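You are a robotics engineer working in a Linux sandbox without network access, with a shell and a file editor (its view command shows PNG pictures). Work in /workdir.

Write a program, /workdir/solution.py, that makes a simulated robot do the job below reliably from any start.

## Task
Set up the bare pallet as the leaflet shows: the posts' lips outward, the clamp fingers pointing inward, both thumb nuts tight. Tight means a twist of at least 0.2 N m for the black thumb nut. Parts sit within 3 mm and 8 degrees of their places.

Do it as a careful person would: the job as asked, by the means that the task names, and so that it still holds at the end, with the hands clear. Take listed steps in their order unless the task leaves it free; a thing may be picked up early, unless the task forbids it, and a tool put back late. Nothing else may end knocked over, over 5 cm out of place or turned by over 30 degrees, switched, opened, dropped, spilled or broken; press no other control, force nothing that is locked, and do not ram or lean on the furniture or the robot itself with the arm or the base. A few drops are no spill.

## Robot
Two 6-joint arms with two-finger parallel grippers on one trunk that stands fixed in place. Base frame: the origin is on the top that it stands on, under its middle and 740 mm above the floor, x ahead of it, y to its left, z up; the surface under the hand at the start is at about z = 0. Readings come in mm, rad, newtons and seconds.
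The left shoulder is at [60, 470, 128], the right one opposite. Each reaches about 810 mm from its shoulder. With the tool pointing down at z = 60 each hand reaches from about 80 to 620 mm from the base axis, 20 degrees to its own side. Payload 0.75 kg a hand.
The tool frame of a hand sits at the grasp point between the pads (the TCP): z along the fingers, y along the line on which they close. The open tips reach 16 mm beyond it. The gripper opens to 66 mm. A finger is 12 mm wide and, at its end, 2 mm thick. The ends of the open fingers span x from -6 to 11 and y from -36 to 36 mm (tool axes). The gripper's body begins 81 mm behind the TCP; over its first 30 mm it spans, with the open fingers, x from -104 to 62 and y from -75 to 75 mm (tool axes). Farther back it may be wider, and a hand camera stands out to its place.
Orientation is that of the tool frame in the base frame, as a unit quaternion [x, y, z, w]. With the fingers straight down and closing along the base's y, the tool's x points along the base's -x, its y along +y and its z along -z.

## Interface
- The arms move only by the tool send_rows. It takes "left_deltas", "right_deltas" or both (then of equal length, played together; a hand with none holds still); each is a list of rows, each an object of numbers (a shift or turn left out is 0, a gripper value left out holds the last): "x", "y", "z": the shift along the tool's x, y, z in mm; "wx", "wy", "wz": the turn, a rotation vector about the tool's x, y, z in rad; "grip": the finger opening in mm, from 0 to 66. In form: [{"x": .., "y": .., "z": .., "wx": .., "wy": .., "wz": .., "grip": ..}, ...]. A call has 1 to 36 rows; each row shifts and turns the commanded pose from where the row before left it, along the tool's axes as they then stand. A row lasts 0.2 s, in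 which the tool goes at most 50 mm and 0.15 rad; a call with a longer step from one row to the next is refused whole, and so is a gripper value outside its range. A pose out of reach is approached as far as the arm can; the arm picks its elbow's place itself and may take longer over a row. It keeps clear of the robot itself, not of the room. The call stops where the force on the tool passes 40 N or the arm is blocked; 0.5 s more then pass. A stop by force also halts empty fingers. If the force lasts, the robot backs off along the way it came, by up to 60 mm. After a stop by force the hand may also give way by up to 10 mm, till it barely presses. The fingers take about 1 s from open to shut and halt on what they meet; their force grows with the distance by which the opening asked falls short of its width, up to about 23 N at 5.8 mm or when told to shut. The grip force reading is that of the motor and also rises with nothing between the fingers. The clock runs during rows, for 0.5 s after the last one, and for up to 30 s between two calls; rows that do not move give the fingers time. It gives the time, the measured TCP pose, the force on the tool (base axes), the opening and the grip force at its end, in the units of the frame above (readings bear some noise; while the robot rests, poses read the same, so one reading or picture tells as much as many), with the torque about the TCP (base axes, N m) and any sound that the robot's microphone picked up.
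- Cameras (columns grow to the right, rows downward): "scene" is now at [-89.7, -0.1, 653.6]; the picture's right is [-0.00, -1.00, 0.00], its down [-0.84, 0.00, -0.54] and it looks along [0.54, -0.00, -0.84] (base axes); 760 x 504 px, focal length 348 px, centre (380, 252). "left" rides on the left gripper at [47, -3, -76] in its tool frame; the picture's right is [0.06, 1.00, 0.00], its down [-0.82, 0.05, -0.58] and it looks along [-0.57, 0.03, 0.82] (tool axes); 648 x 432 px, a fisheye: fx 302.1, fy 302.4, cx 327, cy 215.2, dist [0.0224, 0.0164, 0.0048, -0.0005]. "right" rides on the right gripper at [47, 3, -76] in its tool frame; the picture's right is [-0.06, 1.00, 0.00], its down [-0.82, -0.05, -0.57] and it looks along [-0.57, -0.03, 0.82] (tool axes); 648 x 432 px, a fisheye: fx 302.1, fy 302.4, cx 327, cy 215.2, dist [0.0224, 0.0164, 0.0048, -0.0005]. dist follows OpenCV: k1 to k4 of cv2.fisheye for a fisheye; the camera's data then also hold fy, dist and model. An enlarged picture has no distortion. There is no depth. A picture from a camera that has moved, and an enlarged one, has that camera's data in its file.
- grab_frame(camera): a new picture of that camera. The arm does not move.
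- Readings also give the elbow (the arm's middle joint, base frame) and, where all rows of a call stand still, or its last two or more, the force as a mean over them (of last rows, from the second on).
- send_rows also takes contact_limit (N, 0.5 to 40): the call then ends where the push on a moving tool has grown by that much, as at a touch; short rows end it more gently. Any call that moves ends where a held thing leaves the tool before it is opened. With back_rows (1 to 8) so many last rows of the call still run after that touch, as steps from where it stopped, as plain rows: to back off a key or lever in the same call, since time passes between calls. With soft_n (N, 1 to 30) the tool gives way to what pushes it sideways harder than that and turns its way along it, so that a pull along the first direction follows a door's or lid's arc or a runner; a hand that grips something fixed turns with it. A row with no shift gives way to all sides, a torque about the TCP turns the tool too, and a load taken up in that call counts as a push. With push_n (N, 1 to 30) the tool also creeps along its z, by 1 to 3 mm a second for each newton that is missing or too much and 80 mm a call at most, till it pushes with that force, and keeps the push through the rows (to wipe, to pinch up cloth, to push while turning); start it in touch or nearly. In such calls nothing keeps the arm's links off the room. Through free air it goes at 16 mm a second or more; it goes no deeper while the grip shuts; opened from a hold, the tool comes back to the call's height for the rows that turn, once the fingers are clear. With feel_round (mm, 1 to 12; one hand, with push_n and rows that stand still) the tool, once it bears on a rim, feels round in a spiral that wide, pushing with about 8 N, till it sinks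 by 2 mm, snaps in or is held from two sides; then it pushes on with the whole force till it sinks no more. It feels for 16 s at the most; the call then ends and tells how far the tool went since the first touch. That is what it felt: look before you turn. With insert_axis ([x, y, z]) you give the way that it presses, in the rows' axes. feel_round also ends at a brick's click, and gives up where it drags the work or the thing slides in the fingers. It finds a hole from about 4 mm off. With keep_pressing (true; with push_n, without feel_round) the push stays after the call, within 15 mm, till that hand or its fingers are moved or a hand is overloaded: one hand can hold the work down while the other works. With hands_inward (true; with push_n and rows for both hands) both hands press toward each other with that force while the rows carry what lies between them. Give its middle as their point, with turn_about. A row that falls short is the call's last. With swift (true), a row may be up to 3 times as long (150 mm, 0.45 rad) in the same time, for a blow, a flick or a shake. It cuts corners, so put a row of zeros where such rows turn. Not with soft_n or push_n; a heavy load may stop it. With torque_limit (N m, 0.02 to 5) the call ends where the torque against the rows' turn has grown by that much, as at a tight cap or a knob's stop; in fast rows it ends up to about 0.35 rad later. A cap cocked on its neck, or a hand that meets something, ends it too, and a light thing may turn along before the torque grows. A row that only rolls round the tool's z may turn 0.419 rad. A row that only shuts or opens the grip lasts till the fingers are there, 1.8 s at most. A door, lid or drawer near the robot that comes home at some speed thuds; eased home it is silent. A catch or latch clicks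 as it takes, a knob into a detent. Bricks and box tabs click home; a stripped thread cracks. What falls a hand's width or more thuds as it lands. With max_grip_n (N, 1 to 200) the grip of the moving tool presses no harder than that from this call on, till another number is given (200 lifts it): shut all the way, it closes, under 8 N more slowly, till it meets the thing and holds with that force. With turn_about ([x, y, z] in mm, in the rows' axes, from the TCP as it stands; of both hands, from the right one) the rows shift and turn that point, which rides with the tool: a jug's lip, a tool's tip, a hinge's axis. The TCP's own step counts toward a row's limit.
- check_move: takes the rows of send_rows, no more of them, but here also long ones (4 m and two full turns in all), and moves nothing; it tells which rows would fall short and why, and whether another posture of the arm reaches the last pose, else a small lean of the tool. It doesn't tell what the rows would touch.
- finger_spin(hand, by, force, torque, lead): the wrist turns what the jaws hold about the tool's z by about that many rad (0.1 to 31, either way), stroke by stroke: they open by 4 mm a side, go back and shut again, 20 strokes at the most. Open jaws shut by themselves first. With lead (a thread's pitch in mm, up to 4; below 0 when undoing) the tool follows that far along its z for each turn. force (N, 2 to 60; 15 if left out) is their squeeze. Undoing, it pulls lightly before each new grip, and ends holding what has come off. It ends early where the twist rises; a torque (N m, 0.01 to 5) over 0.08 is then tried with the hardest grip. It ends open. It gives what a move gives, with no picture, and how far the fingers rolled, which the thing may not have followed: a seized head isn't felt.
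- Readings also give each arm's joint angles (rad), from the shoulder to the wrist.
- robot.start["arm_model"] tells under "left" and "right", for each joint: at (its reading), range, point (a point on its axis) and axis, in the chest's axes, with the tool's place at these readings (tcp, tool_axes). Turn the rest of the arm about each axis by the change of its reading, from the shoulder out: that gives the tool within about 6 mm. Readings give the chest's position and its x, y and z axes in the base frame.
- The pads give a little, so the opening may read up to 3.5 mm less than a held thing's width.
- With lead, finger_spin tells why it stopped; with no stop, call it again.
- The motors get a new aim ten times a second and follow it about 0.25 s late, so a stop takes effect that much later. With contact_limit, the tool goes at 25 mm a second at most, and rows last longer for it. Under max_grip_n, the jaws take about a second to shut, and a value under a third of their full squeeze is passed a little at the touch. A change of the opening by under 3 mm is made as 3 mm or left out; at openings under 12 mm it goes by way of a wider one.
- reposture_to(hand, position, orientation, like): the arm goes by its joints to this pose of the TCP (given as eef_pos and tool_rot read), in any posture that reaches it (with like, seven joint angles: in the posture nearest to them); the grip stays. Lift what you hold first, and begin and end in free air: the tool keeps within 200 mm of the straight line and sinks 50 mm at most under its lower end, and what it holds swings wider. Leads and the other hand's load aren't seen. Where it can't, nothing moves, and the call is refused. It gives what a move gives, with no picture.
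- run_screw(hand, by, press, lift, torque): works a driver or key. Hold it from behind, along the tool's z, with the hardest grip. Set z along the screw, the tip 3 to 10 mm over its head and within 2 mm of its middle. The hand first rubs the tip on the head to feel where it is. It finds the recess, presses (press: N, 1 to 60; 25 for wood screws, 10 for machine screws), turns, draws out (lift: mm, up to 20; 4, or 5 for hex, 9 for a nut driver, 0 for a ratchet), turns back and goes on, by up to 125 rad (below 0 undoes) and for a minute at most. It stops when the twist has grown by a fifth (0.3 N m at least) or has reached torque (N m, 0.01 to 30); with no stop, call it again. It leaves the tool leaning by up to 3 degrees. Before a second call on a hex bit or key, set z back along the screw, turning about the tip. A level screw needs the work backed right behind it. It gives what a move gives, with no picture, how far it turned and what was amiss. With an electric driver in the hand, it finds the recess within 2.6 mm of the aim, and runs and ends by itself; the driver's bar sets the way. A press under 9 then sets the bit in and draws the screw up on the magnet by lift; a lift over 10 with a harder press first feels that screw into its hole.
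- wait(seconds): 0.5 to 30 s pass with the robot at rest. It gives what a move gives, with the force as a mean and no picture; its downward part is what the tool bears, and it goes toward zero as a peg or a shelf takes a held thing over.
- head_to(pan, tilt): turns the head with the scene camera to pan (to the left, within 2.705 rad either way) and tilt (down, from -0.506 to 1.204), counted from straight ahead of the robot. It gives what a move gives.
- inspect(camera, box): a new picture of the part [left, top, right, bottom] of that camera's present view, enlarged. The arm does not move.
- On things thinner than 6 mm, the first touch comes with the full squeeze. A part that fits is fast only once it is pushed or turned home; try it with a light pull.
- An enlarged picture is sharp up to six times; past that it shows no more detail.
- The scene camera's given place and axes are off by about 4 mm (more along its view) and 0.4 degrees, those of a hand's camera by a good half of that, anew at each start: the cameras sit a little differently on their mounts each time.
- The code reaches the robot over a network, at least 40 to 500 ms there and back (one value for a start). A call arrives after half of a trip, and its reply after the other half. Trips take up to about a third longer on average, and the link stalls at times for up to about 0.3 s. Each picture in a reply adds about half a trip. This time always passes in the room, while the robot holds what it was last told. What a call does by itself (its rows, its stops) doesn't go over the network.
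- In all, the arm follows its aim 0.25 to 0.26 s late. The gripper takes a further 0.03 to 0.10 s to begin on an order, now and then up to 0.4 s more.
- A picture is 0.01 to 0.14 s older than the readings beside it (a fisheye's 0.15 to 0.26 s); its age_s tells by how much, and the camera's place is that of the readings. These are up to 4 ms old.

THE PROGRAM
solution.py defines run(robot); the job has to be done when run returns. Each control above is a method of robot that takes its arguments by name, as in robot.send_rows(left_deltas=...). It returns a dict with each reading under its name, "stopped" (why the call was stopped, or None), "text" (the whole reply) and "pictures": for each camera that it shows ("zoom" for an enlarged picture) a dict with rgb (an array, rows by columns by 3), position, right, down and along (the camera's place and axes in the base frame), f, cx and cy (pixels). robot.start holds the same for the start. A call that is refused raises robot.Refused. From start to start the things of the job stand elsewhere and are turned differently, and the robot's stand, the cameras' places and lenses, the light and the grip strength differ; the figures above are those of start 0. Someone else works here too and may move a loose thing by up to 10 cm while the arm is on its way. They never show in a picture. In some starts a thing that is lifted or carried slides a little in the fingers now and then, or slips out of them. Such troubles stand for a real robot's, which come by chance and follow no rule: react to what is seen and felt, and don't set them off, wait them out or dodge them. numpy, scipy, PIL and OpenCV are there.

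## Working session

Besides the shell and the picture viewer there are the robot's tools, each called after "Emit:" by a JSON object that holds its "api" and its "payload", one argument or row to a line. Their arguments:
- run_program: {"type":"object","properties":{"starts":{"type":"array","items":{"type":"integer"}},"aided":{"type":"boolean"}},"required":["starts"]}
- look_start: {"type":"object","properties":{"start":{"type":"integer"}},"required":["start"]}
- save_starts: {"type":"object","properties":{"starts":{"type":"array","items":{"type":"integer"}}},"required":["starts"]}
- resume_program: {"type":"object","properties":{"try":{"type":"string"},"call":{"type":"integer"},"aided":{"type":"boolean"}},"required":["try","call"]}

Start 0 reads:
time_s: 0.0
left_eef_pos: [320.2, 147.4, 221.4]
left_tool_rot: [0.002, 1.0, 0.006, -0.004]
left_contact_force: [0.0, -0.3, 0.3]
left_wrist_torque: [0.02, 0.01, -0.07]
left_opening: 66.0
left_finger_force: 0.0
left_joint angles: [0.892, 0.199, 0.0, 1.337, 0.0, 1.621, 0.887]
left_elbow: [134.1, 378.0, 410.0]
right_eef_pos: [275.8, -86.5, 267.3]
right_tool_rot: [-0.002, 1.0, -0.007, -0.003]
right_contact_force: [-0.3, 0.2, 0.2]
right_wrist_torque: [-0.04, -0.03, -0.01]
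right_opening: 66.0
right_finger_force: 0.1
right_joint angles: [1.058, 0.326, 0.0, 0.997, 0.002, 1.836, 1.054]
right_elbow: [134.9, -337.2, 393.0]
chest position: [-0.2, 0.1, 128.2]
chest axes: [[1.0, 0.0004, 0.0], [-0.0004, 1.0, 0.0], [0.0, 0.0, 1.0]]
head pan, tilt: [-0.002, 1.002]
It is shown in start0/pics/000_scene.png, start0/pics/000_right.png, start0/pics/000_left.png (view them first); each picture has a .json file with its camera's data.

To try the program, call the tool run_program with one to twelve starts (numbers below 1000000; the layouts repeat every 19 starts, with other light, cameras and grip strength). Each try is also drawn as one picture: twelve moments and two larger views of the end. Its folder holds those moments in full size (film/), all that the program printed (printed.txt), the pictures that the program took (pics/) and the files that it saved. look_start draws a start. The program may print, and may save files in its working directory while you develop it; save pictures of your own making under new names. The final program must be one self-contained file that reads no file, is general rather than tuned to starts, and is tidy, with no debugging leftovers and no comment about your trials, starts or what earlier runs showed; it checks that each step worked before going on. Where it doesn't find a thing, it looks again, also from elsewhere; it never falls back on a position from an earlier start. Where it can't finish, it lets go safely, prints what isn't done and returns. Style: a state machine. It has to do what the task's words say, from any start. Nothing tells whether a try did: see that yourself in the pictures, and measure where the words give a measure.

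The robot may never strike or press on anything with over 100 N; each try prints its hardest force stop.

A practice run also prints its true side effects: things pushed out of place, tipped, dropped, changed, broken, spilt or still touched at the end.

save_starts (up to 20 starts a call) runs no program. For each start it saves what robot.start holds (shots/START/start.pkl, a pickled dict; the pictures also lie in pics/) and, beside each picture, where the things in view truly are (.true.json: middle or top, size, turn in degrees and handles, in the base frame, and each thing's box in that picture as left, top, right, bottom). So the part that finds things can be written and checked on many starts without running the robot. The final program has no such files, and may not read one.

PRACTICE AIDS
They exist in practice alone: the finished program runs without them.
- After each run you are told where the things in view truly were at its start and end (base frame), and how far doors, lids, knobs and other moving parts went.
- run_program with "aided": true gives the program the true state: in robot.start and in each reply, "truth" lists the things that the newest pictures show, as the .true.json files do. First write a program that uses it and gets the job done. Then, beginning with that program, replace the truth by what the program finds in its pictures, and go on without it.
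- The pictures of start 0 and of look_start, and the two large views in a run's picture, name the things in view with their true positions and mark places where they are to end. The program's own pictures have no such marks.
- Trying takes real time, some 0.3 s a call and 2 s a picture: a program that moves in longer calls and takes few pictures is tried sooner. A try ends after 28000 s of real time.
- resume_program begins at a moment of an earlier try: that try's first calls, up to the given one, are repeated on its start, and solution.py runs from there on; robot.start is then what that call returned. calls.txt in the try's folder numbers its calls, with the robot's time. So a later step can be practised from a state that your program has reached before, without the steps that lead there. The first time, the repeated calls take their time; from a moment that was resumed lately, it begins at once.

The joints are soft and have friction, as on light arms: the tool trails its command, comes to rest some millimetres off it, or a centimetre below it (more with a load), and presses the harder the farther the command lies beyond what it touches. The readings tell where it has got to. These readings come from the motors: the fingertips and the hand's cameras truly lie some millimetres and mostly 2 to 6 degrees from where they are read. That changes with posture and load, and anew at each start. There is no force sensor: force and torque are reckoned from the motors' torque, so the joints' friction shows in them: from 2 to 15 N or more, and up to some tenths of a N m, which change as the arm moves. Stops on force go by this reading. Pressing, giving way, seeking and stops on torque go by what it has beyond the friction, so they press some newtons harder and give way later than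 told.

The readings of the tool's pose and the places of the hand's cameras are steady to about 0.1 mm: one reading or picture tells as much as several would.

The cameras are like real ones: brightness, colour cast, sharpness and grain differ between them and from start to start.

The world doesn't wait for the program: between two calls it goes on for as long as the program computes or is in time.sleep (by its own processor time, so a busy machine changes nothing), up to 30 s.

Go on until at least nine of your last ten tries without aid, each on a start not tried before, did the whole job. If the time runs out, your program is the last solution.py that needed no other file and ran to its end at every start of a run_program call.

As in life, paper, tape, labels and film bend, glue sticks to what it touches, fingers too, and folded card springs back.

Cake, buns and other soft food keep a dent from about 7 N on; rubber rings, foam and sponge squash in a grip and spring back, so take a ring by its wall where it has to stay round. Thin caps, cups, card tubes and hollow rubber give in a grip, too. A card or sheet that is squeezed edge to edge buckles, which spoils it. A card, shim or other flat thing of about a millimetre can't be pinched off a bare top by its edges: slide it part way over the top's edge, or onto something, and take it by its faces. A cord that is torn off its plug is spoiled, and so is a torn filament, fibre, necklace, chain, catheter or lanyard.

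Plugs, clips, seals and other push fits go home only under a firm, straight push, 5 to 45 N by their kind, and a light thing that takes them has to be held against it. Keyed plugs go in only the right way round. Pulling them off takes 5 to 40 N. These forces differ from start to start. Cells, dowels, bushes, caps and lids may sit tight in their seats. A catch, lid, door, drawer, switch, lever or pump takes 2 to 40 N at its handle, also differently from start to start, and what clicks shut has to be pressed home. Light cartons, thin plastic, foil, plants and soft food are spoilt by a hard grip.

```bash
cd /workdir; ls -laR . | head -50; cat start0/pics/*.json; nproc; free -g; python3 -c "import numpy, scipy, cv2, PIL; print(numpy.__version__, scipy.__version__, cv2.__version__, PIL.__version__)"; python3 --version
```

```text
.:
total 16
drwxr-xr-x  4 agent agent 4096 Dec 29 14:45 .
drwxr-xr-x 22 root  root  4096 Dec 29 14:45 ..
drwxr-xr-x  2 agent agent 4096 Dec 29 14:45 pics
drwxr-xr-x  3 agent agent 4096 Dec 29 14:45 start0

./pics:
total 8
drwxr-xr-x 2 agent agent 4096 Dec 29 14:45 .
drwxr-xr-x 4 agent agent 4096 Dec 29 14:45 ..

./start0:
total 12
drwxr-xr-x 3 agent agent 4096 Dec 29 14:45 .
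drwxr-xr-x 4 agent agent 4096 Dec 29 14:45 ..
drwxr-xr-x 2 agent agent 4096 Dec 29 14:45 pics

./start0/pics:
total 1372
drwxr-xr-x 2 agent agent   4096 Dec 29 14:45 .
drwxr-xr-x 3 agent agent   4096 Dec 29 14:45 ..
-rw-r--r-- 1 agent agent    270 Jan  1  1970 000_left.json
-rw-r--r-- 1 agent agent 418579 Jan  1  1970 000_left.png
-rw-r--r-- 1 agent agent    271 Jan  1  1970 000_right.json
-rw-r--r-- 1 agent agent 341199 Jan  1  1970 000_right.png
-rw-r--r-- 1 agent agent    192 Jan  1  1970 000_scene.json
-rw-r--r-- 1 agent agent 615587 Jan  1  1970 000_scene.png
{"position": [274.0, 144.7, 297.7], "right": [-0.0555, 0.9984, 0.0107], "down": [0.822, 0.0396, 0.5681], "along": [0.5668, 0.0403, -0.8229], "f": 302.1, "cx": 327.0, "cy": 215.2, "fy": 302.4, "dist": [0.0224, 0.0164, 0.0048, -0.0005], "model": "fisheye", "age_s": 0.202}{"position": [228.5, -83.0, 342.0], "right": [0.057, 0.9982, -0.0151], "down": [0.8214, -0.0382, 0.569], "along": [0.5675, -0.0449, -0.8222], "f": 302.1, "cx": 327.0, "cy": 215.2, "fy": 302.4, "dist": [0.0224, 0.0164, 0.0048, -0.0005], "model": "fisheye", "age_s": 0.257}{"position": [-89.7, -0.1, 653.6], "right": [-0.0009, -1.0, 0.0], "down": [-0.8422, 0.0008, -0.5391], "along": [0.5391, -0.0005, -0.8422], "f": 348.5, "cx": 380.0, "cy": 252.0, "age_s": 0.017}2
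               total        used        free      shared  buff/cache   available
Mem:               3           0           3           0           0           3
Swap:              0           0           0
2.3.5 1.16.1 4.12.0 12.3.0
Python 3.13.15
```

View /workdir/start0/pics/000_scene.png

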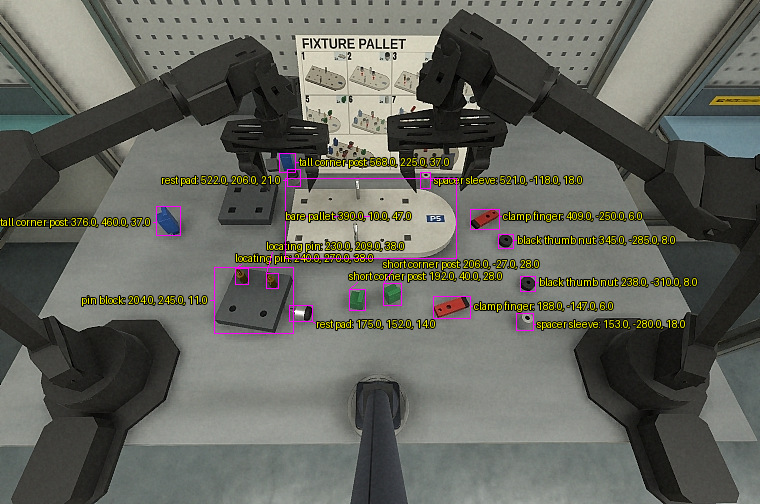

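View /workdir/start0/pics/000_right.png

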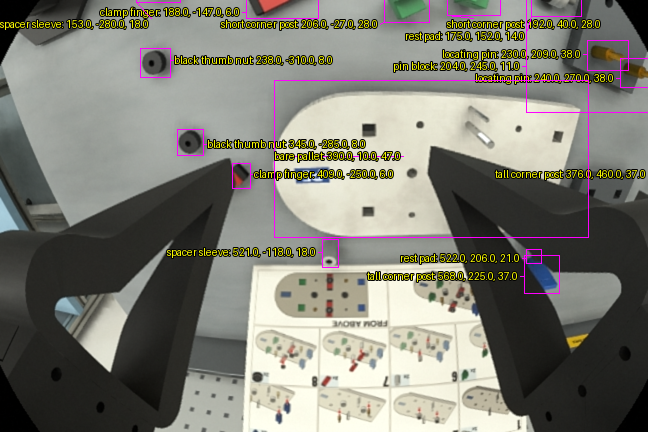

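View /workdir/start0/pics/000_left.png

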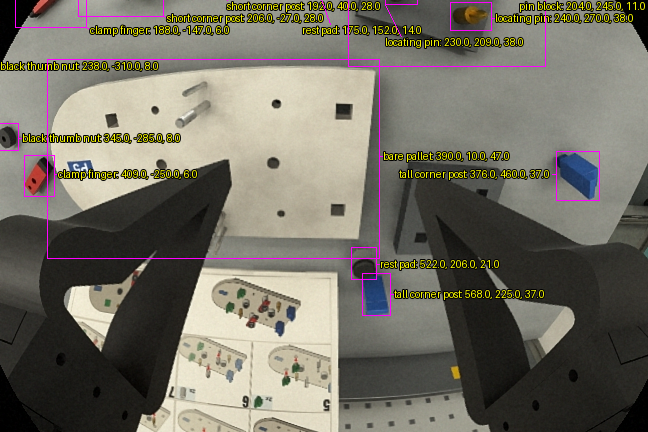

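Emit:
{"api": "save_starts", "payload": {
  "starts": [0,1,2,3,4,5,6,7,8,9,10,11,12,13,14,15,16,17,18]
}}

```text
shots/0: start.pkl, pics/000_scene.true.json, pics/000_right.true.json, pics/000_left.true.json
shots/1: start.pkl, pics/000_scene.true.json, pics/000_right.true.json, pics/000_left.true.json
shots/2: start.pkl, pics/000_scene.true.json, pics/000_right.true.json, pics/000_left.true.json
shots/3: start.pkl, pics/000_scene.true.json, pics/000_right.true.json, pics/000_left.true.json
shots/4: start.pkl, pics/000_scene.true.json, pics/000_right.true.json, pics/000_left.true.json
shots/5: start.pkl, pics/000_scene.true.json, pics/000_right.true.json, pics/000_left.true.json
shots/6: start.pkl, pics/000_scene.true.json, pics/000_right.true.json, pics/000_left.true.json
shots/7: start.pkl, pics/000_scene.true.json, pics/000_right.true.json, pics/000_left.true.json
shots/8: start.pkl, pics/000_scene.true.json, pics/000_right.true.json, pics/000_left.true.json
shots/9: start.pkl, pics/000_scene.true.json, pics/000_right.true.json, pics/000_left.true.json
shots/10: start.pkl, pics/000_scene.true.json, pics/000_right.true.json, pics/000_left.true.json
shots/11: start.pkl, pics/000_scene.true.json, pics/000_right.true.json, pics/000_left.true.json
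shots/12: start.pkl, pics/000_scene.true.json, pics/000_right.true.json, pics/000_left.true.json
shots/13: start.pkl, pics/000_scene.true.json, pics/000_right.true.json, pics/000_left.true.json
shots/14: start.pkl, pics/000_scene.true.json, pics/000_right.true.json, pics/000_left.true.json
shots/15: start.pkl, pics/000_scene.true.json, pics/000_right.true.json, pics/000_left.true.json
shots/16: start.pkl, pics/000_scene.true.json, pics/000_right.true.json, pics/000_left.true.json
shots/17: start.pkl, pics/000_scene.true.json, pics/000_right.true.json, pics/000_left.true.json
shots/18: start.pkl, pics/000_scene.true.json, pics/000_right.true.json, pics/000_left.true.json
```

Emit:
{"api": "look_start", "payload": {
  "start": 1
}}

```text
time_s: 0.0
left_eef_pos: [323.5, 139.9, 220.9]
left_tool_rot: [0.002, 1.0, 0.006, -0.005]
left_contact_force: [0.2, -0.3, -0.3]
left_wrist_torque: [-0.01, 0.04, 0.04]
left_opening: 65.9
left_finger_force: 0.0
left_joint angles: [0.897, 0.229, 0.0, 1.295, 0.002, 1.634, 0.892]
left_elbow: [139.1, 371.0, 406.9]
right_eef_pos: [325.2, -137.9, 256.2]
right_tool_rot: [-0.003, 1.0, -0.005, -0.004]
right_contact_force: [0.8, -0.7, -0.2]
right_wrist_torque: [0.05, 0.02, 0.0]
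right_opening: 65.9
right_finger_force: 0.1
right_joint angles: [0.897, 0.251, 0.0, 1.145, 0.002, 1.759, 0.89]
right_elbow: [143.0, -366.9, 404.0]
chest position: [-0.1, -0.2, 128.0]
chest axes: [[1.0, 0.0, 0.0], [0.0, 1.0, 0.0], [0.0, 0.0, 1.0]]
head pan, tilt: [0.038, 0.998]
pictures: runs/002_start1/pics/000_scene.png, runs/002_start1/pics/000_right.png, runs/002_start1/pics/000_left.png
```

```bash
cd /workdir; ls shots/0 shots/0/pics; cat shots/0/pics/000_scene.true.json; python3 -c "
import pickle
d=pickle.load(open('shots/0/start.pkl','rb'))
for k,v in d.items():
    if k=='pictures':
        for kk,vv in v.items():
            print(kk,{a:(b if a!='rgb' else b.shape) for a,b in vv.items()})
    else: print(k,repr(v))
"
```

```text
shots/0:
pics
start.pkl

shots/0/pics:
000_left.json
000_left.png
000_left.true.json
000_right.json
000_right.png
000_right.true.json
000_scene.json
000_scene.png
000_scene.true.json
{"time_s": 0.0, "things": [{"name": "tall corner post", "centre": [376.0, 460.0, 37.0], "size": [26.0, 26.0, 74.0], "yaw": 118.0, "tilt": 0, "foot_top_z": [0.0, 74.0], "box": [156, 206, 180, 235]}, {"name": "tall corner post", "centre": [568.0, 225.0, 37.0], "size": [26.0, 26.0, 74.0], "yaw": 7.0, "tilt": 0, "foot_top_z": [0.0, 74.0], "box": [279, 153, 295, 172]}, {"name": "short corner post", "centre": [192.0, 40.0, 28.0], "size": [26.0, 26.0, 56.0], "yaw": 78.0, "tilt": 0, "foot_top_z": [0.0, 56.0], "box": [349, 289, 365, 310]}, {"name": "short corner post", "centre": [206.0, -27.0, 28.0], "size": [26.0, 26.0, 56.0], "yaw": 26.0, "tilt": 0, "foot_top_z": [0.0, 56.0], "box": [383, 283, 401, 305]}, {"name": "rest pad", "centre": [175.0, 152.0, 14.0], "size": [28.0, 28.0, 42.0], "yaw": -9.0, "tilt": 90, "foot_top_z": [-6.0, 33.0], "box": [289, 305, 312, 321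]}, {"name": "locating pin", "centre": [240.0, 270.0, 38.0], "size": [15.0, 15.0, 64.0], "yaw": -100.0, "tilt": 0, "foot_top_z": [6.0, 70.0], "box": [235, 268, 248, 284]}, {"name": "rest pad", "centre": [522.0, 206.0, 21.0], "size": [28.0, 28.0, 42.0], "yaw": 103.0, "tilt": 0, "foot_top_z": [0.0, 42.0], "box": [287, 169, 300, 186]}, {"name": "locating pin", "centre": [230.0, 209.0, 38.0], "size": [15.0, 15.0, 64.0], "yaw": -100.0, "tilt": 0, "foot_top_z": [6.0, 70.0], "box": [266, 273, 278, 288]}, {"name": "spacer sleeve", "centre": [521.0, -118.0, 18.0], "size": [20.0, 20.0, 36.0], "yaw": 180.0, "tilt": 0, "foot_top_z": [0.0, 36.0], "box": [420, 172, 430, 188]}, {"name": "clamp finger", "centre": [188.0, -147.0, 6.0], "size": [22.0, 69.0, 12.0], "yaw": 19.0, "tilt": 0, "foot_top_z": [0.0, 12.0], "box": [433, 296, 470, 318]}, {"name": "spacer sleeve", "centre": [153.0, -280.0, 18.0], "size": [20.0, 20.0, 36.0], "yaw": -5.0, "tilt": 0, "foot_top_z": [0.0, 36.0], "box": [516, 313, 533, 330]}, {"name": "clamp finger", "centre": [409.0, -250.0, 6.0], "size": [22.0, 69.0, 12.0], "yaw": -148.0, "tilt": 0, "foot_top_z": [0.0, 12.0], "box": [470, 209, 499, 229]}, {"name": "black thumb nut", "centre": [238.0, -310.0, 8.0], "size": [28.0, 28.0, 15.0], "yaw": 60.0, "tilt": 0, "foot_top_z": [0.0, 15.0], "box": [520, 276, 535, 291]}, {"name": "black thumb nut", "centre": [345.0, -285.0, 8.0], "size": [28.0, 28.0, 15.0], "yaw": 21.0, "tilt": 0, "foot_top_z": [0.0, 15.0], "box": [498, 234, 513, 248]}, {"name": "bare pallet", "centre": [390.0, 10.0, 47.0], "size": [370.0, 180.0, 94.0], "yaw": -90.0, "tilt": 0, "foot_top_z": [0.0, 94.0], "box": [285, 178, 456, 258]}, {"name": "pin block", "centre": [204.0, 245.0, 11.0], "size": [116.0, 116.0, 22.0], "yaw": -100.0, "tilt": 0, "foot_top_z":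 [0.0, 22.0], "box": [214, 267, 293, 333]}]}stopped None
text 'time_s: 0.0\nleft_eef_pos: [320.2, 147.4, 221.4]\nleft_tool_rot: [0.002, 1.0, 0.006, -0.004]\nleft_contact_force: [0.0, -0.3, 0.3]\nleft_wrist_torque: [0.02, 0.01, -0.07]\nleft_opening: 66.0\nleft_finger_force: 0.0\nleft_joint angles: [0.892, 0.199, 0.0, 1.337, 0.0, 1.621, 0.887]\nleft_elbow: [134.1, 378.0, 410.0]\nright_eef_pos: [275.8, -86.5, 267.3]\nright_tool_rot: [-0.002, 1.0, -0.007, -0.003]\nright_contact_force: [-0.3, 0.2, 0.2]\nright_wrist_torque: [-0.04, -0.03, -0.01]\nright_opening: 66.0\nright_finger_force: 0.1\nright_joint angles: [1.058, 0.326, 0.0, 0.997, 0.002, 1.836, 1.054]\nright_elbow: [134.9, -337.2, 393.0]\nchest position: [-0.2, 0.1, 128.2]\nchest axes: [[1.0, 0.0004, 0.0], [-0.0004, 1.0, 0.0], [0.0, 0.0, 1.0]]\nhead pan, tilt: [-0.002, 1.002]'
time_s 0.0
left_eef_pos [320.2, 147.4, 221.4]
left_tool_rot [0.002, 1.0, 0.006, -0.004]
left_contact_force [0.0, -0.3, 0.3]
left_wrist_torque [0.02, 0.01, -0.07]
left_opening 66.0
left_finger_force 0.0
left_joint angles [0.892, 0.199, 0.0, 1.337, 0.0, 1.621, 0.887]
left_elbow [134.1, 378.0, 410.0]
right_eef_pos [275.8, -86.5, 267.3]
right_tool_rot [-0.002, 1.0, -0.007, -0.003]
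right_contact_force [-0.3, 0.2, 0.2]
right_wrist_torque [-0.04, -0.03, -0.01]
right_opening 66.0
right_finger_force 0.1
right_joint angles [1.058, 0.326, 0.0, 0.997, 0.002, 1.836, 1.054]
right_elbow [134.9, -337.2, 393.0]
chest position [-0.2, 0.1, 128.2]
chest axes [[1.0, 0.0004, 0.0], [-0.0004, 1.0, 0.0], [0.0, 0.0, 1.0]]
head pan, tilt [-0.002, 1.002]
scene {'position': array([-8.970e+01, -1.000e-01,  6.536e+02]), 'right': array([-9.e-04, -1.e+00,  0.e+00]), 'down': array([-8.422e-01,  8.000e-04, -5.391e-01]), 'along': array([ 5.391e-01, -5.000e-04, -8.422e-01]), 'f': 348.5, 'cx': 380.0, 'cy': 252.0, 'age_s': 0.017, 'rgb': (504, 760, 3)}
right {'position': array([228.5, -83. , 342. ]), 'right': array([ 0.057 ,  0.9982, -0.0151]), 'down': array([ 0.8214, -0.0382,  0.569 ]), 'along': array([ 0.5675, -0.0449, -0.8222]), 'f': 302.1, 'cx': 327.0, 'cy': 215.2, 'fy': 302.4, 'dist': array([ 0.0224,  0.0164,  0.0048, -0.0005]), 'model': 'fisheye', 'age_s': 0.257, 'rgb': (432, 648, 3)}
left {'position': array([274. , 144.7, 297.7]), 'right': array([-0.0555,  0.9984,  0.0107]), 'down': array([0.822 , 0.0396, 0.5681]), 'along': array([ 0.5668,  0.0403, -0.8229]), 'f': 302.1, 'cx': 327.0, 'cy': 215.2, 'fy': 302.4, 'dist': array([ 0.0224,  0.0164,  0.0048, -0.0005]), 'model': 'fisheye', 'age_s': 0.202, 'rgb': (432, 648, 3)}
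arm_model {'left': {'at': [0.89204, 0.19897, 0.00017, 1.33622, -0.00017, 1.62124, 0.88733], 'range': [[-3.05433, 3.05433], [-1.81514, 1.22173], [0.0, 0.0], [0.03491, 3.10669], [-3.05433, 3.05433], [-1.8326, 2.19911], [-3.05433, 3.05433]], 'point': [[60.0, 470.0, -48.0], [60.0, 470.0, 0.0], [60.0, 470.0, 0.0], [133.9, 378.4, 282.3], [259.4, 222.8, 289.5], [322.1, 145.1, 293.0], [321.1, 146.3, 188.3]], 'axis': [[0.0, 0.0, -1.0], [0.7784, 0.6278, 0.0], [0.0, 0.0, 0.0], [0.7784, 0.6278, 0.0], [-0.6274, 0.7779, -0.0356], [0.7784, 0.6278, 0.0001], [0.0093, -0.0117, 0.9999]], 'slides': [False, False, False, False, False, False, False], 'tcp': [320.3, 147.4, 93.3], 'tool_axes': [[-1.0, 0.0039, 0.0085], [0.004, 0.9999, 0.0116], [-0.0085, 0.0117, -0.9999]]}, 'right': {'at': [1.05819, 0.32585, 0.0, 0.99588, 0.00087, 1.83574, 1.05435], 'range': [[-3.05433, 3.05433], [-1.81514, 1.22173], [0.0, 0.0], [0.03491, 3.10669], [-3.05433, 3.05433], [-1.8326, 2.19911], [-3.05433, 3.05433]], 'point': [[60.0, -470.0, -48.0], [60.0, -470.0, 0.0], [60.0, -470.0, 0.0], [134.8, -337.1, 265.2], [229.8, -168.2, 314.5], [277.3, -83.8, 339.1], [276.4, -85.2, 234.4]], 'axis': [[0.0, 0.0, 1.0], [-0.8715, 0.4904, 0.0], [0.0, 0.0, 0.0], [-0.8715, 0.4904, 0.0], [0.4753, 0.8446, 0.2465], [-0.8716, 0.4902, 0.0009], [-0.0085, -0.0133, -0.9999]], 'slides': [False, False, False, False, False, False, False], 'tcp': [275.7, -86.4, 139.4], 'tool_axes': [[-1.0, -0.0033, 0.0078], [-0.0034, 0.9999, -0.0133], [-0.0077, -0.0133, -0.9999]]}}
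```

View /workdir/runs/002_start1/pics/000_scene.png

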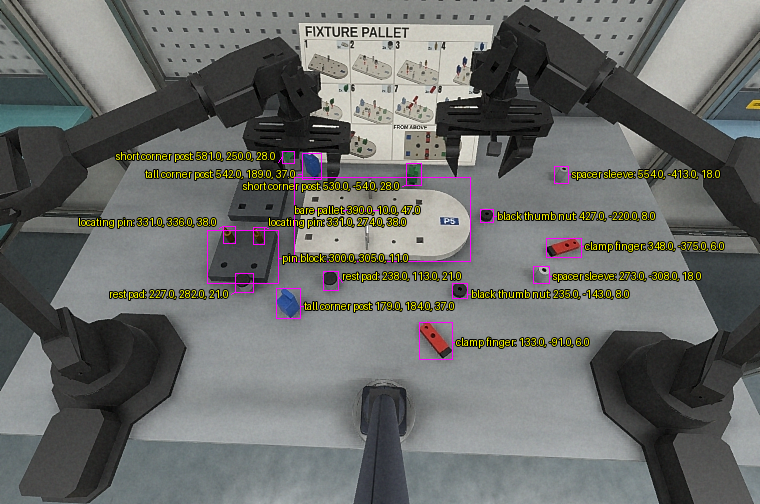

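```bash
cd /workdir; python3 -c "
import json
for s in range(19):
    d=json.load(open(f'shots/{s}/pics/000_scene.true.json'))
    print('--',s, len(d['things']))
    for t in d['things']:
        print('  ',t['name'][:14].ljust(14),[int(x) for x in t['centre']],[int(x) for x in t['size']],int(t['yaw']),t['tilt'], [k for k in t if k not in ('name','centre','size','yaw','tilt','foot_top_z','box')] or '')
" | head -180
```

```text
-- 0 16
   tall corner po [376, 460, 37] [26, 26, 74] 118 0 
   tall corner po [568, 225, 37] [26, 26, 74] 7 0 
   short corner p [192, 40, 28] [26, 26, 56] 78 0 
   short corner p [206, -27, 28] [26, 26, 56] 26 0 
   rest pad       [175, 152, 14] [28, 28, 42] -9 90 
   locating pin   [240, 270, 38] [15, 15, 64] -100 0 
   rest pad       [522, 206, 21] [28, 28, 42] 103 0 
   locating pin   [230, 209, 38] [15, 15, 64] -100 0 
   spacer sleeve  [521, -118, 18] [20, 20, 36] 180 0 
   clamp finger   [188, -147, 6] [22, 69, 12] 19 0 
   spacer sleeve  [153, -280, 18] [20, 20, 36] -5 0 
   clamp finger   [409, -250, 6] [22, 69, 12] -148 0 
   black thumb nu [238, -310, 8] [28, 28, 15] 60 0 
   black thumb nu [345, -285, 8] [28, 28, 15] 21 0 
   bare pallet    [390, 10, 47] [370, 180, 94] -90 0 
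   pin block      [204, 245, 11] [116, 116, 22] -100 0 
-- 1 16
   tall corner po [542, 189, 37] [26, 26, 74] -44 0 
   tall corner po [179, 184, 37] [26, 26, 74] 145 0 
   short corner p [581, 250, 28] [26, 26, 56] -125 0 
   short corner p [530, -54, 28] [26, 26, 56] 73 0 
   rest pad       [227, 282, 21] [28, 28, 42] -3 0 
   locating pin   [331, 336, 38] [15, 15, 64] -90 0 
   rest pad       [238, 113, 21] [28, 28, 42] 56 0 
   locating pin   [331, 274, 38] [15, 15, 64] -90 0 
   spacer sleeve  [273, -308, 18] [20, 20, 36] -19 0 
   clamp finger   [133, -91, 6] [22, 69, 12] -52 0 
   spacer sleeve  [554, -413, 18] [20, 20, 36] 20 0 
   clamp finger   [348, -375, 6] [22, 69, 12] -159 0 
   black thumb nu [427, -220, 8] [28, 28, 15] 141 0 
   black thumb nu [235, -143, 8] [28, 28, 15] 117 0 
   bare pallet    [390, 10, 47] [370, 180, 94] -90 0 
   pin block      [300, 305, 11] [116, 116, 22] -90 0 
-- 2 16
   tall corner po [91, 31, 37] [26, 26, 74] -90 0 
   tall corner po [152, 59, 37] [26, 26, 74] -92 0 
   short corner p [462, 70, 28] [26, 26, 56] 19 0 
   short corner p [487, -43, 28] [26, 26, 56] -7 0 
   rest pad       [201, -36, 21] [28, 28, 42] 92 0 
   locating pin   [282, 215, 38] [15, 15, 64] -98 0 
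   rest pad       [254, 288, 21] [28, 28, 42] -179 0 
   locating pin   [273, 154, 38] [15, 15, 64] -98 0 
   spacer sleeve  [384, -453, 18] [20, 20, 36] 99 0 
   clamp finger   [317, -357, 6] [22, 69, 12] 0 0 
   spacer sleeve  [220, -90, 18] [20, 20, 36] 117 0 
   clamp finger   [183, -171, 6] [22, 69, 12] -35 0 
   black thumb nu [473, -237, 8] [28, 28, 15] -90 0 
   black thumb nu [545, -355, 8] [28, 28, 15] 78 0 
   bare pallet    [340, -90, 47] [370, 180, 94] -90 0 
   post block     [405, 205, 11] [116, 116, 22] -90 0 
-- 3 16
   tall corner po [290, 456, 37] [26, 26, 74] 4 0 
   tall corner po [120, 61, 37] [26, 26, 74] -76 0 
   short corner p [289, 228, 28] [26, 26, 56] 6 0 
   short corner p [429, 139, 28] [26, 26, 56] -82 0 
   rest pad       [64, 48, 21] [28, 28, 42] 178 0 
   locating pin   [203, 303, 38] [15, 15, 64] -99 0 
   rest pad       [199, 387, 21] [28, 28, 42] -3 0 
   locating pin   [194, 241, 38] [15, 15, 64] -99 0 
   spacer sleeve  [336, -220, 18] [20, 20, 36] -71 0 
   clamp finger   [6, -261, 6] [22, 69, 12] 107 0 
   spacer sleeve  [399, -314, 18] [20, 20, 36] 59 0 
   clamp finger   [102, -145, 6] [22, 69, 12] 39 0 
   black thumb nu [136, 0, 8] [28, 28, 15] 147 0 
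   black thumb nu [427, -146, 8] [28, 28, 15] -80 0 
   post block     [355, 305, 11] [116, 116, 22] -90 0 
   pin block      [168, 277, 11] [116, 116, 22] -99 0 
-- 4 16
   tall corner po [457, 449, 37] [26, 26, 74] -48 0 
   tall corner po [510, 228, 37] [26, 26, 74] -42 0 
   short corner p [196, 178, 28] [26, 26, 56] 34 0 
   short corner p [550, 436, 28] [26, 26, 56] -81 0 
   rest pad       [100, 68, 21] [28, 28, 42] 170 0 
   locating pin   [347, 332, 38] [15, 15, 64] -85 0 
   rest pad       [385, 426, 21] [28, 28, 42] -29 0 
   locating pin   [352, 270, 38] [15, 15, 64] -85 0 
   spacer sleeve  [256, 38, 18] [20, 20, 36] 131 0 
   clamp finger   [337, -388, 6] [22, 69, 12] 115 0 
   spacer sleeve  [558, -363, 18] [20, 20, 36] 157 0 
   clamp finger   [630, -155, 6] [22, 69, 12] 59 0 
   black thumb nu [536, -179, 8] [28, 28, 15] 8 0 
   black thumb nu [266, -34, 8] [28, 28, 15] 7 0 
   post block     [455, 305, 11] [116, 116, 22] -90 0 
   bare pallet    [390, 10, 47] [370, 180, 94] -90 0 
-- 5 16
   tall corner po [300, 455, 37] [26, 26, 74] 10 0 
   tall corner po [365, 230, 37] [26, 26, 74] 90 0 
   short corner p [516, 38, 28] [26, 26, 56] -171 0 
   short corner p [597, 286, 28] [26, 26, 56] -171 0 
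   rest pad       [261, 130, 21] [28, 28, 42] -138 0 
   locating pin   [231, 347, 38] [15, 15, 64] -84 0 
   rest pad       [521, 174, 21] [28, 28, 42] 4 0 
   locating pin   [238, 285, 38] [15, 15, 64] -84 0 
   spacer sleeve  [393, -252, 18] [20, 20, 36] 33 0 
   clamp finger   [158, 48, 6] [22, 69, 12] -52 0 
   spacer sleeve  [450, -233, 18] [20, 20, 36] 140 0 
   clamp finger   [320, -249, 6] [22, 69, 12] 136 0 
   black thumb nu [184, -354, 8] [28, 28, 15] 150 0 
   black thumb nu [455, -325, 8] [28, 28, 15] -146 0 
   bare pallet    [390, 10, 47] [370, 180, 94] -90 0 
   pin block      [203, 313, 11] [116, 116, 22] -84 0 
-- 6 16
   tall corner po [510, 267, 37] [26, 26, 74] -122 0 
   tall corner po [495, 121, 37] [26, 26, 74] -61 0 
   short corner p [508, 342, 13] [26, 26, 56] 115 90 
   short corner p [194, 32, 28] [26, 26, 56] 62 0 
   rest pad       [121, 85, 21] [28, 28, 42] -111 0 
   locating pin   [289, 302, 38] [15, 15, 64] -90 0 
   rest pad       [95, 205, 21] [28, 28, 42] -69 0 
   locating pin   [290, 240, 38] [15, 15, 64] -90 0 
   spacer sleeve  [229, -369, 18] [20, 20, 36] 72 0 
   clamp finger   [135, -25, 6] [22, 69, 12] 163 0 
   spacer sleeve  [66, -58, 18] [20, 20, 36] 56 0 
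   clamp finger   [439, -271, 6] [22, 69, 12] 78 0 
   black thumb nu [122, -201, 8] [28, 28, 15] -167 0 
   black thumb nu [217, -433, 8] [28, 28, 15] -47 0 
   bare pallet    [340, -40, 47] [370, 180, 94] -90 0 
   post block     [395, 282, 11] [116, 116, 22] -86 0 
-- 7 16
   tall corner po [478, 202, 37] [26, 26, 74] 160 0 
   tall corner po [220, 107, 37] [26, 26, 74] 180 0 
   short corner p [258, 447, 28] [26, 26, 56] 136 0 
   short corner p [498, 272, 28] [26, 26, 56] -46 0 
   rest pad       [244, 505, 21] [28, 28, 42] 13 0 
   locating pin   [281, 369, 38] [15, 15, 64] -89 0 
   rest pad       [179, 218, 21] [28, 28, 42] -60 0 
   locating pin   [282, 307, 38] [15, 15, 64] -89 0 
   spacer sleeve  [126, -100, 18] [20, 20, 36] 107 0 
   clamp finger   [341, -178, 6] [22, 69, 12] 4 0 
   spacer sleeve  [156, -189, 18] [20, 20, 36] 132 0 
   clamp finger   [220, -238, 6] [22, 69, 12] -6 0 
   black thumb nu [449, -216, 8] [28, 28, 15] 73 0 
   black thumb nu [478, -22, 8] [28, 28, 15] -33 0 
   bare pallet    [340, 60, 47] [370, 180, 94] -90 0 
   post block     [405, 355, 11] [116, 116, 22] -90 0 
-- 8 16
   tall corner po [438, 466, 37] [26, 26, 74] -172 0 
   tall corner po [561, 372, 37] [26, 26, 74] 135 0 
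   short corner p [169, 64, 28] [26, 26, 56] 153 0 
   short corner p [252, 79, 28] [26, 26, 56] -79 0 
   rest pad       [180, 172, 21] [28, 28, 42] -140 0 
   locating pin   [341, 377, 38] [15, 15, 64] -86 0 
   rest pad       [187, -5, 21] [28, 28, 42] 143 0 
   locating pin   [345, 316, 38] [15, 15, 64] -86 0 
   spacer sleeve  [134, -122, 18] [20, 20, 36] 138 0 
   clamp finger   [535, -136, 6] [22, 69, 12] 89 0 
   spacer sleeve  [421, -337, 18] [20, 20, 36] 84 0 
   clamp finger   [598, -348, 6] [22, 69, 12] -118 0 
   black thumb nu [297, -414, 8] [28, 28, 15] 115 0 
   black thumb nu [518, -257, 8] [28, 28, 15] -117 0 
   bare pallet    [390, 10, 47] [370, 180, 94] -90 0 
   pin block      [312, 344, 11] [116, 116, 22] -86 0 
-- 9 16
   tall corner po [539, 157, 37] [26, 26, 74] 162 0 
   tall corner po [257, 64, 37] [26, 26, 74] -148 0 
   short corner p [359, 403, 28] [26, 26, 56] 40 0 
   short corner p [537, 39, 28] [26, 26, 56] -117 0 
   rest pad       [267, 133, 21] [28, 28, 42] 159 0 
   locating pin   [244, 334, 38] [15, 15, 64] -88 0 
   rest pad       [333, 325, 21] [28, 28, 42] 90 0 
   locating pin   [246, 272, 38] [15, 15, 64] -88 0 
   spacer sleeve  [220, -158, 18] [20, 20, 36] -93 0 
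   clamp finger   [622, -377, 6] [22, 69, 12] 105 0 
   spacer sleeve  [270, -264, 18] [20, 20, 36] 61 0 
   clamp finger   [225, -89, 6] [22, 69, 12] -128 0 
   black thumb nu [400, -280, 8] [28, 28, 15] 69 0 
   black thumb nu [207, -344, 8] [28, 28, 15] -115 0 
   bare pallet    [390, 10, 47] [370, 180, 94] -90 0 
   pin block      [214, 302, 11] [116, 116, 22] -88 0 
-- 10 16
   tall corner po [689, 291, 37] [26, 26, 74] 113 0 
   tall corner po [426, 443, 37] [26, 26, 74] 65 0 
   short corner p [155, 360, 28] [26, 26, 56] 42 0 
   short corner p [525, 10, 28] [26, 26, 56] -40 0 
   rest pad       [212, -25, 21] [28, 28, 42] -77 0 
   locating pin   [332, 328, 38] [15, 15, 64] -79 0 
   rest pad       [250, 112, 21] [28, 28, 42] 45 0 
   locating pin   [343, 267, 38] [15, 15, 64] -79 0 
   spacer sleeve  [407, -217, 18] [20, 20, 36] 157 0 
```

```bash
cd /workdir; mkdir -p v; python3 -c "
import cv2, numpy as np
ims=[cv2.imread(f'shots/{s}/pics/000_scene.png')[0:400,60:700] for s in range(19)]
ims.append(ims[0]*0)
for k in range(0,20,6):
    g=ims[k:k+6]
    while len(g)<6: g.append(ims[0]*0)
    cv2.imwrite(f'v/m{k}.png',np.vstack([np.hstack(g[i:i+2]) for i in (0,2,4)]))
"
```

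```text
(no output)
```

View /workdir/v/m0.png

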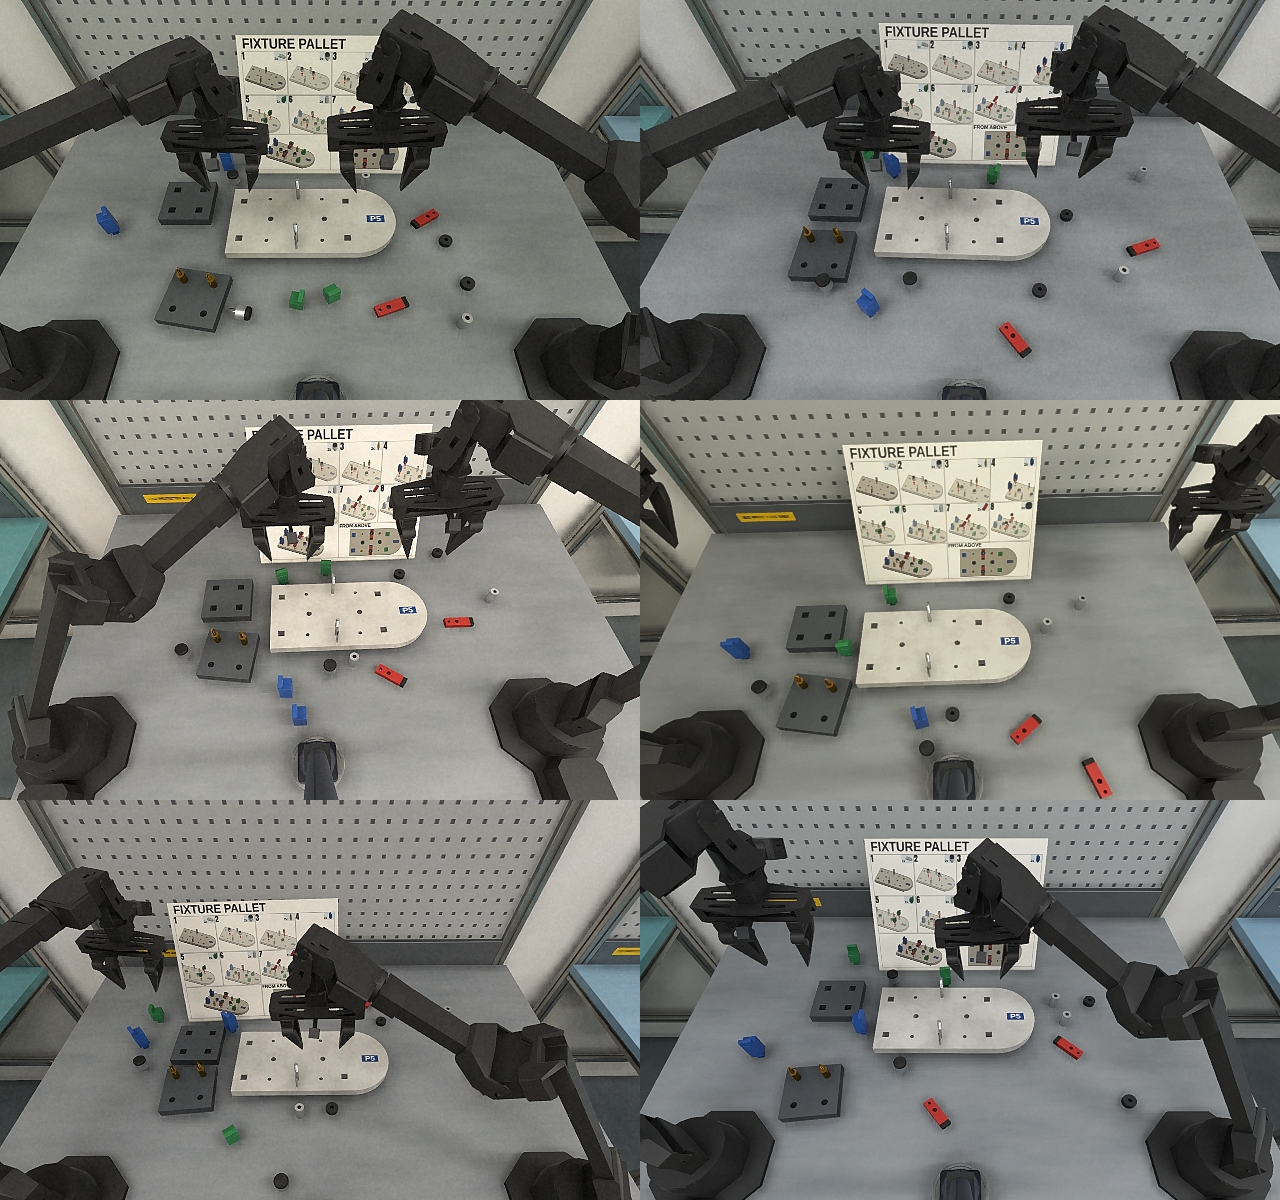

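View /workdir/v/m6.png

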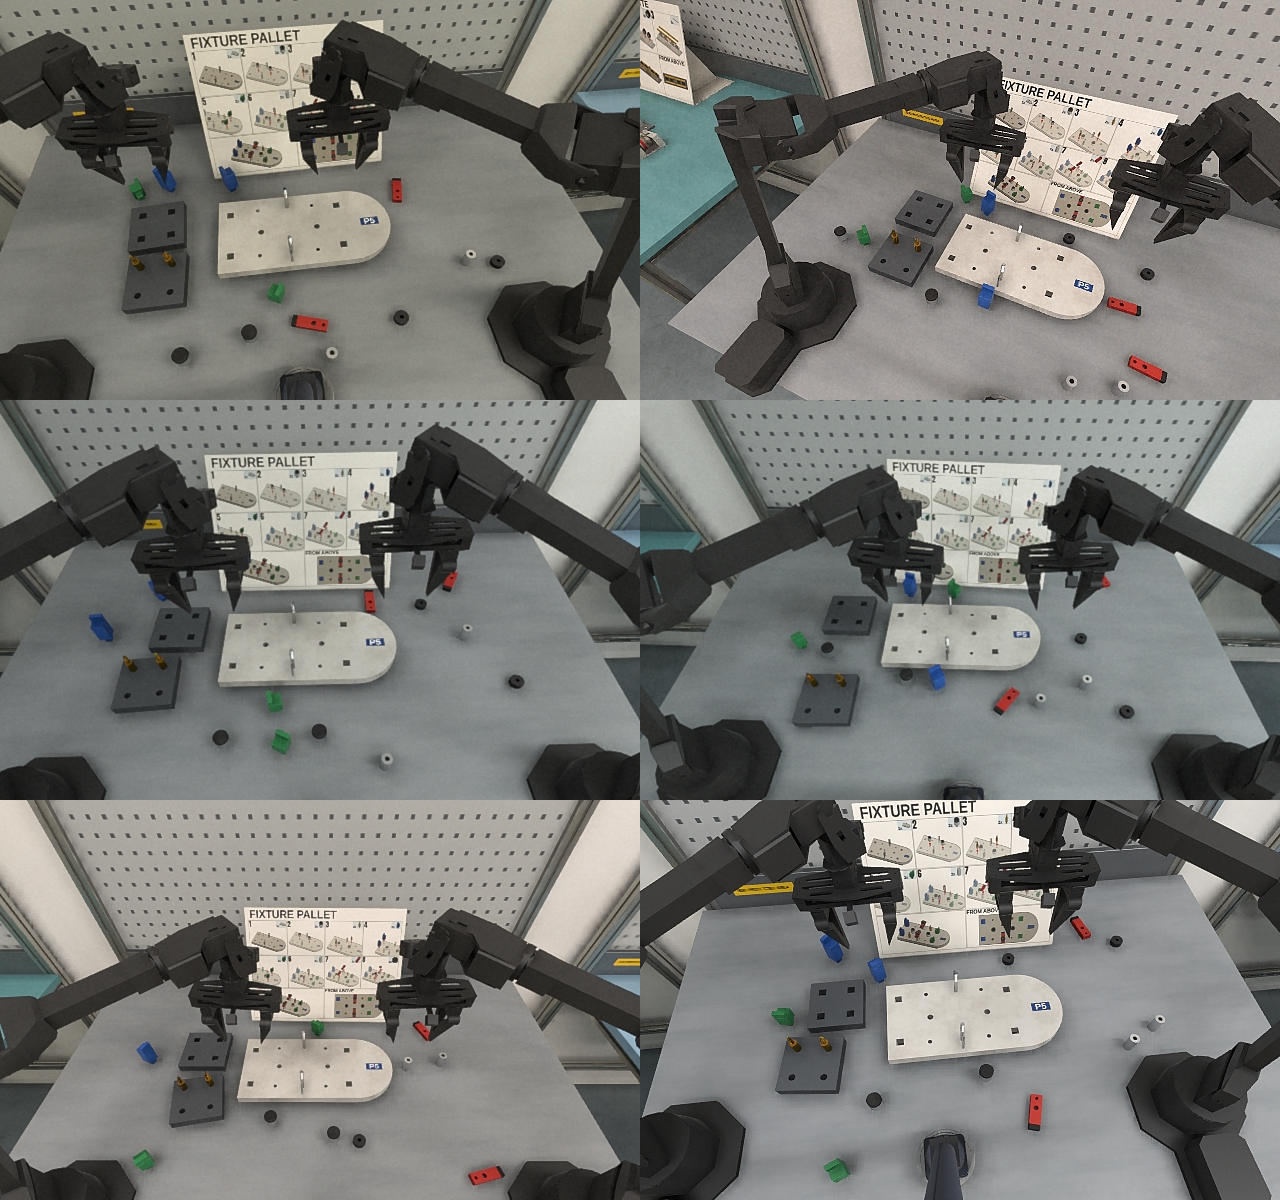

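View /workdir/v/m12.png

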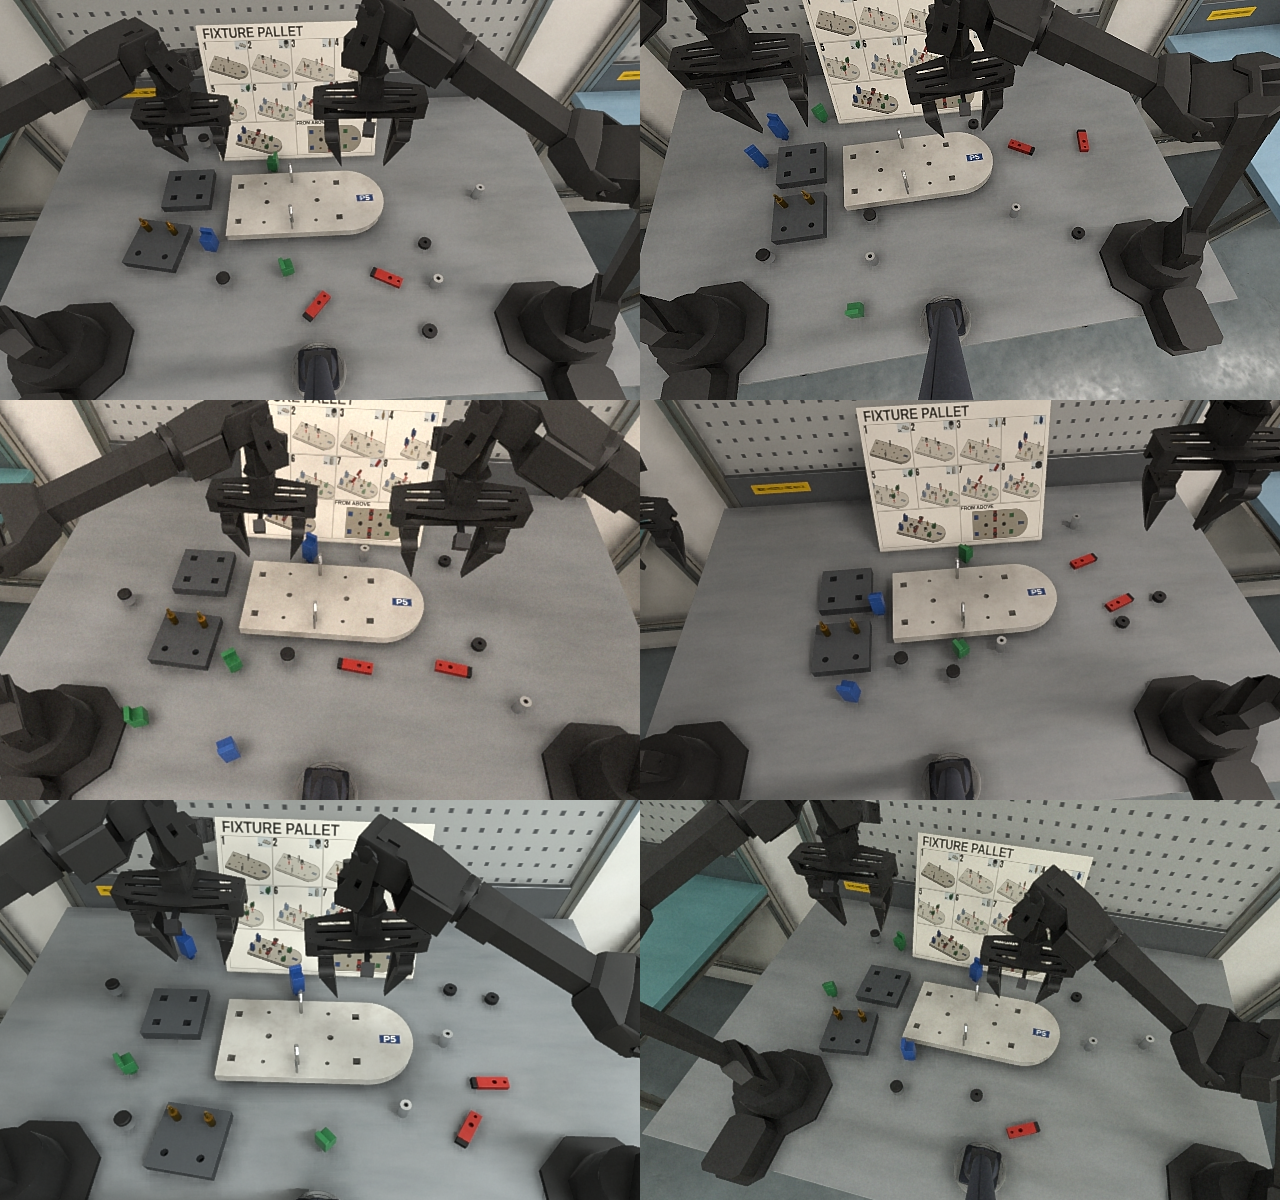

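```bash
cd /workdir; python3 -c "
import json
from collections import defaultdict
for s in range(19):
    seen={}
    for c in ('scene','left','right'):
        d=json.load(open(f'shots/{s}/pics/000_{c}.true.json'))
        for t in d['things']:
            seen[(t['name'],tuple(t['centre']))]=t
    out=[]
    for t in seen.values():
        if t['name'] in('bare pallet','post block','pin block') or t['tilt']!=0:
            out.append((t['name'],[int(x) for x in t['centre']],int(t['yaw']),t['tilt']))
    print(s,len(seen),out)
    if s==0: print(set(t['name'] for t in seen.values()))
"
```

```text
0 16 [('rest pad', [175, 152, 14], -9, 90), ('bare pallet', [390, 10, 47], -90, 0), ('pin block', [204, 245, 11], -100, 0)]
{'clamp finger', 'pin block', 'tall corner post', 'rest pad', 'locating pin', 'short corner post', 'bare pallet', 'spacer sleeve', 'black thumb nut'}
1 16 [('bare pallet', [390, 10, 47], -90, 0), ('pin block', [300, 305, 11], -90, 0)]
2 16 [('bare pallet', [340, -90, 47], -90, 0), ('post block', [405, 205, 11], -90, 0)]
3 16 [('post block', [355, 305, 11], -90, 0), ('pin block', [168, 277, 11], -99, 0)]
4 16 [('post block', [455, 305, 11], -90, 0), ('bare pallet', [390, 10, 47], -90, 0)]
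5 16 [('bare pallet', [390, 10, 47], -90, 0), ('pin block', [203, 313, 11], -84, 0)]
6 16 [('short corner post', [508, 342, 13], 115, 90), ('bare pallet', [340, -40, 47], -90, 0), ('post block', [395, 282, 11], -86, 0)]
7 16 [('bare pallet', [340, 60, 47], -90, 0), ('post block', [405, 355, 11], -90, 0)]
8 16 [('bare pallet', [390, 10, 47], -90, 0), ('pin block', [312, 344, 11], -86, 0)]
9 16 [('bare pallet', [390, 10, 47], -90, 0), ('pin block', [214, 302, 11], -88, 0)]
10 16 [('bare pallet', [390, 10, 47], -90, 0), ('pin block', [307, 292, 11], -79, 0)]
11 16 [('post block', [355, 205, 11], -90, 0), ('bare pallet', [290, -90, 47], -90, 0)]
12 16 [('post block', [455, 305, 11], -90, 0), ('bare pallet', [390, 10, 47], -90, 0)]
13 16 [('bare pallet', [390, 10, 47], -90, 0), ('pin block', [300, 305, 11], -90, 0)]
14 16 [('bare pallet', [390, 10, 47], -90, 0), ('pin block', [276, 301, 11], -93, 0)]
15 16 [('post block', [455, 205, 11], -90, 0), ('pin block', [300, 205, 11], -90, 0)]
16 16 [('bare pallet', [340, 10, 47], -90, 0), ('post block', [405, 305, 11], -90, 0)]
17 16 [('bare pallet', [340, 60, 47], -90, 0), ('pin block', [243, 384, 11], -82, 0)]
18 16 [('bare pallet', [390, -40, 47], -90, 0), ('pin block', [305, 232, 11], -95, 0)]
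```

```bash
cd /workdir; cat > solution.py <<'EOF'
import numpy as np, json
def run(robot):
    print([m for m in dir(robot) if not m.startswith('_')])
    print(robot.start.keys())
    print(robot.start.get('truth'))
    for box in ([260,40,370,113],[360,40,470,113],[260,85,370,158],[360,85,470,158],[270,135,370,190],[360,135,460,190],[260,200,460,300],[180,195,290,345],[310,295,400,365],[420,300,540,400]):
        r=robot.inspect(camera='scene',box=box)
        p=r['pictures']['zoom']
        print(box,{k:(v if k!='rgb' else v.shape) for k,v in p.items()})
    print(r['text'])
    print(r.keys())
EOF
```

```text
(no output)
```

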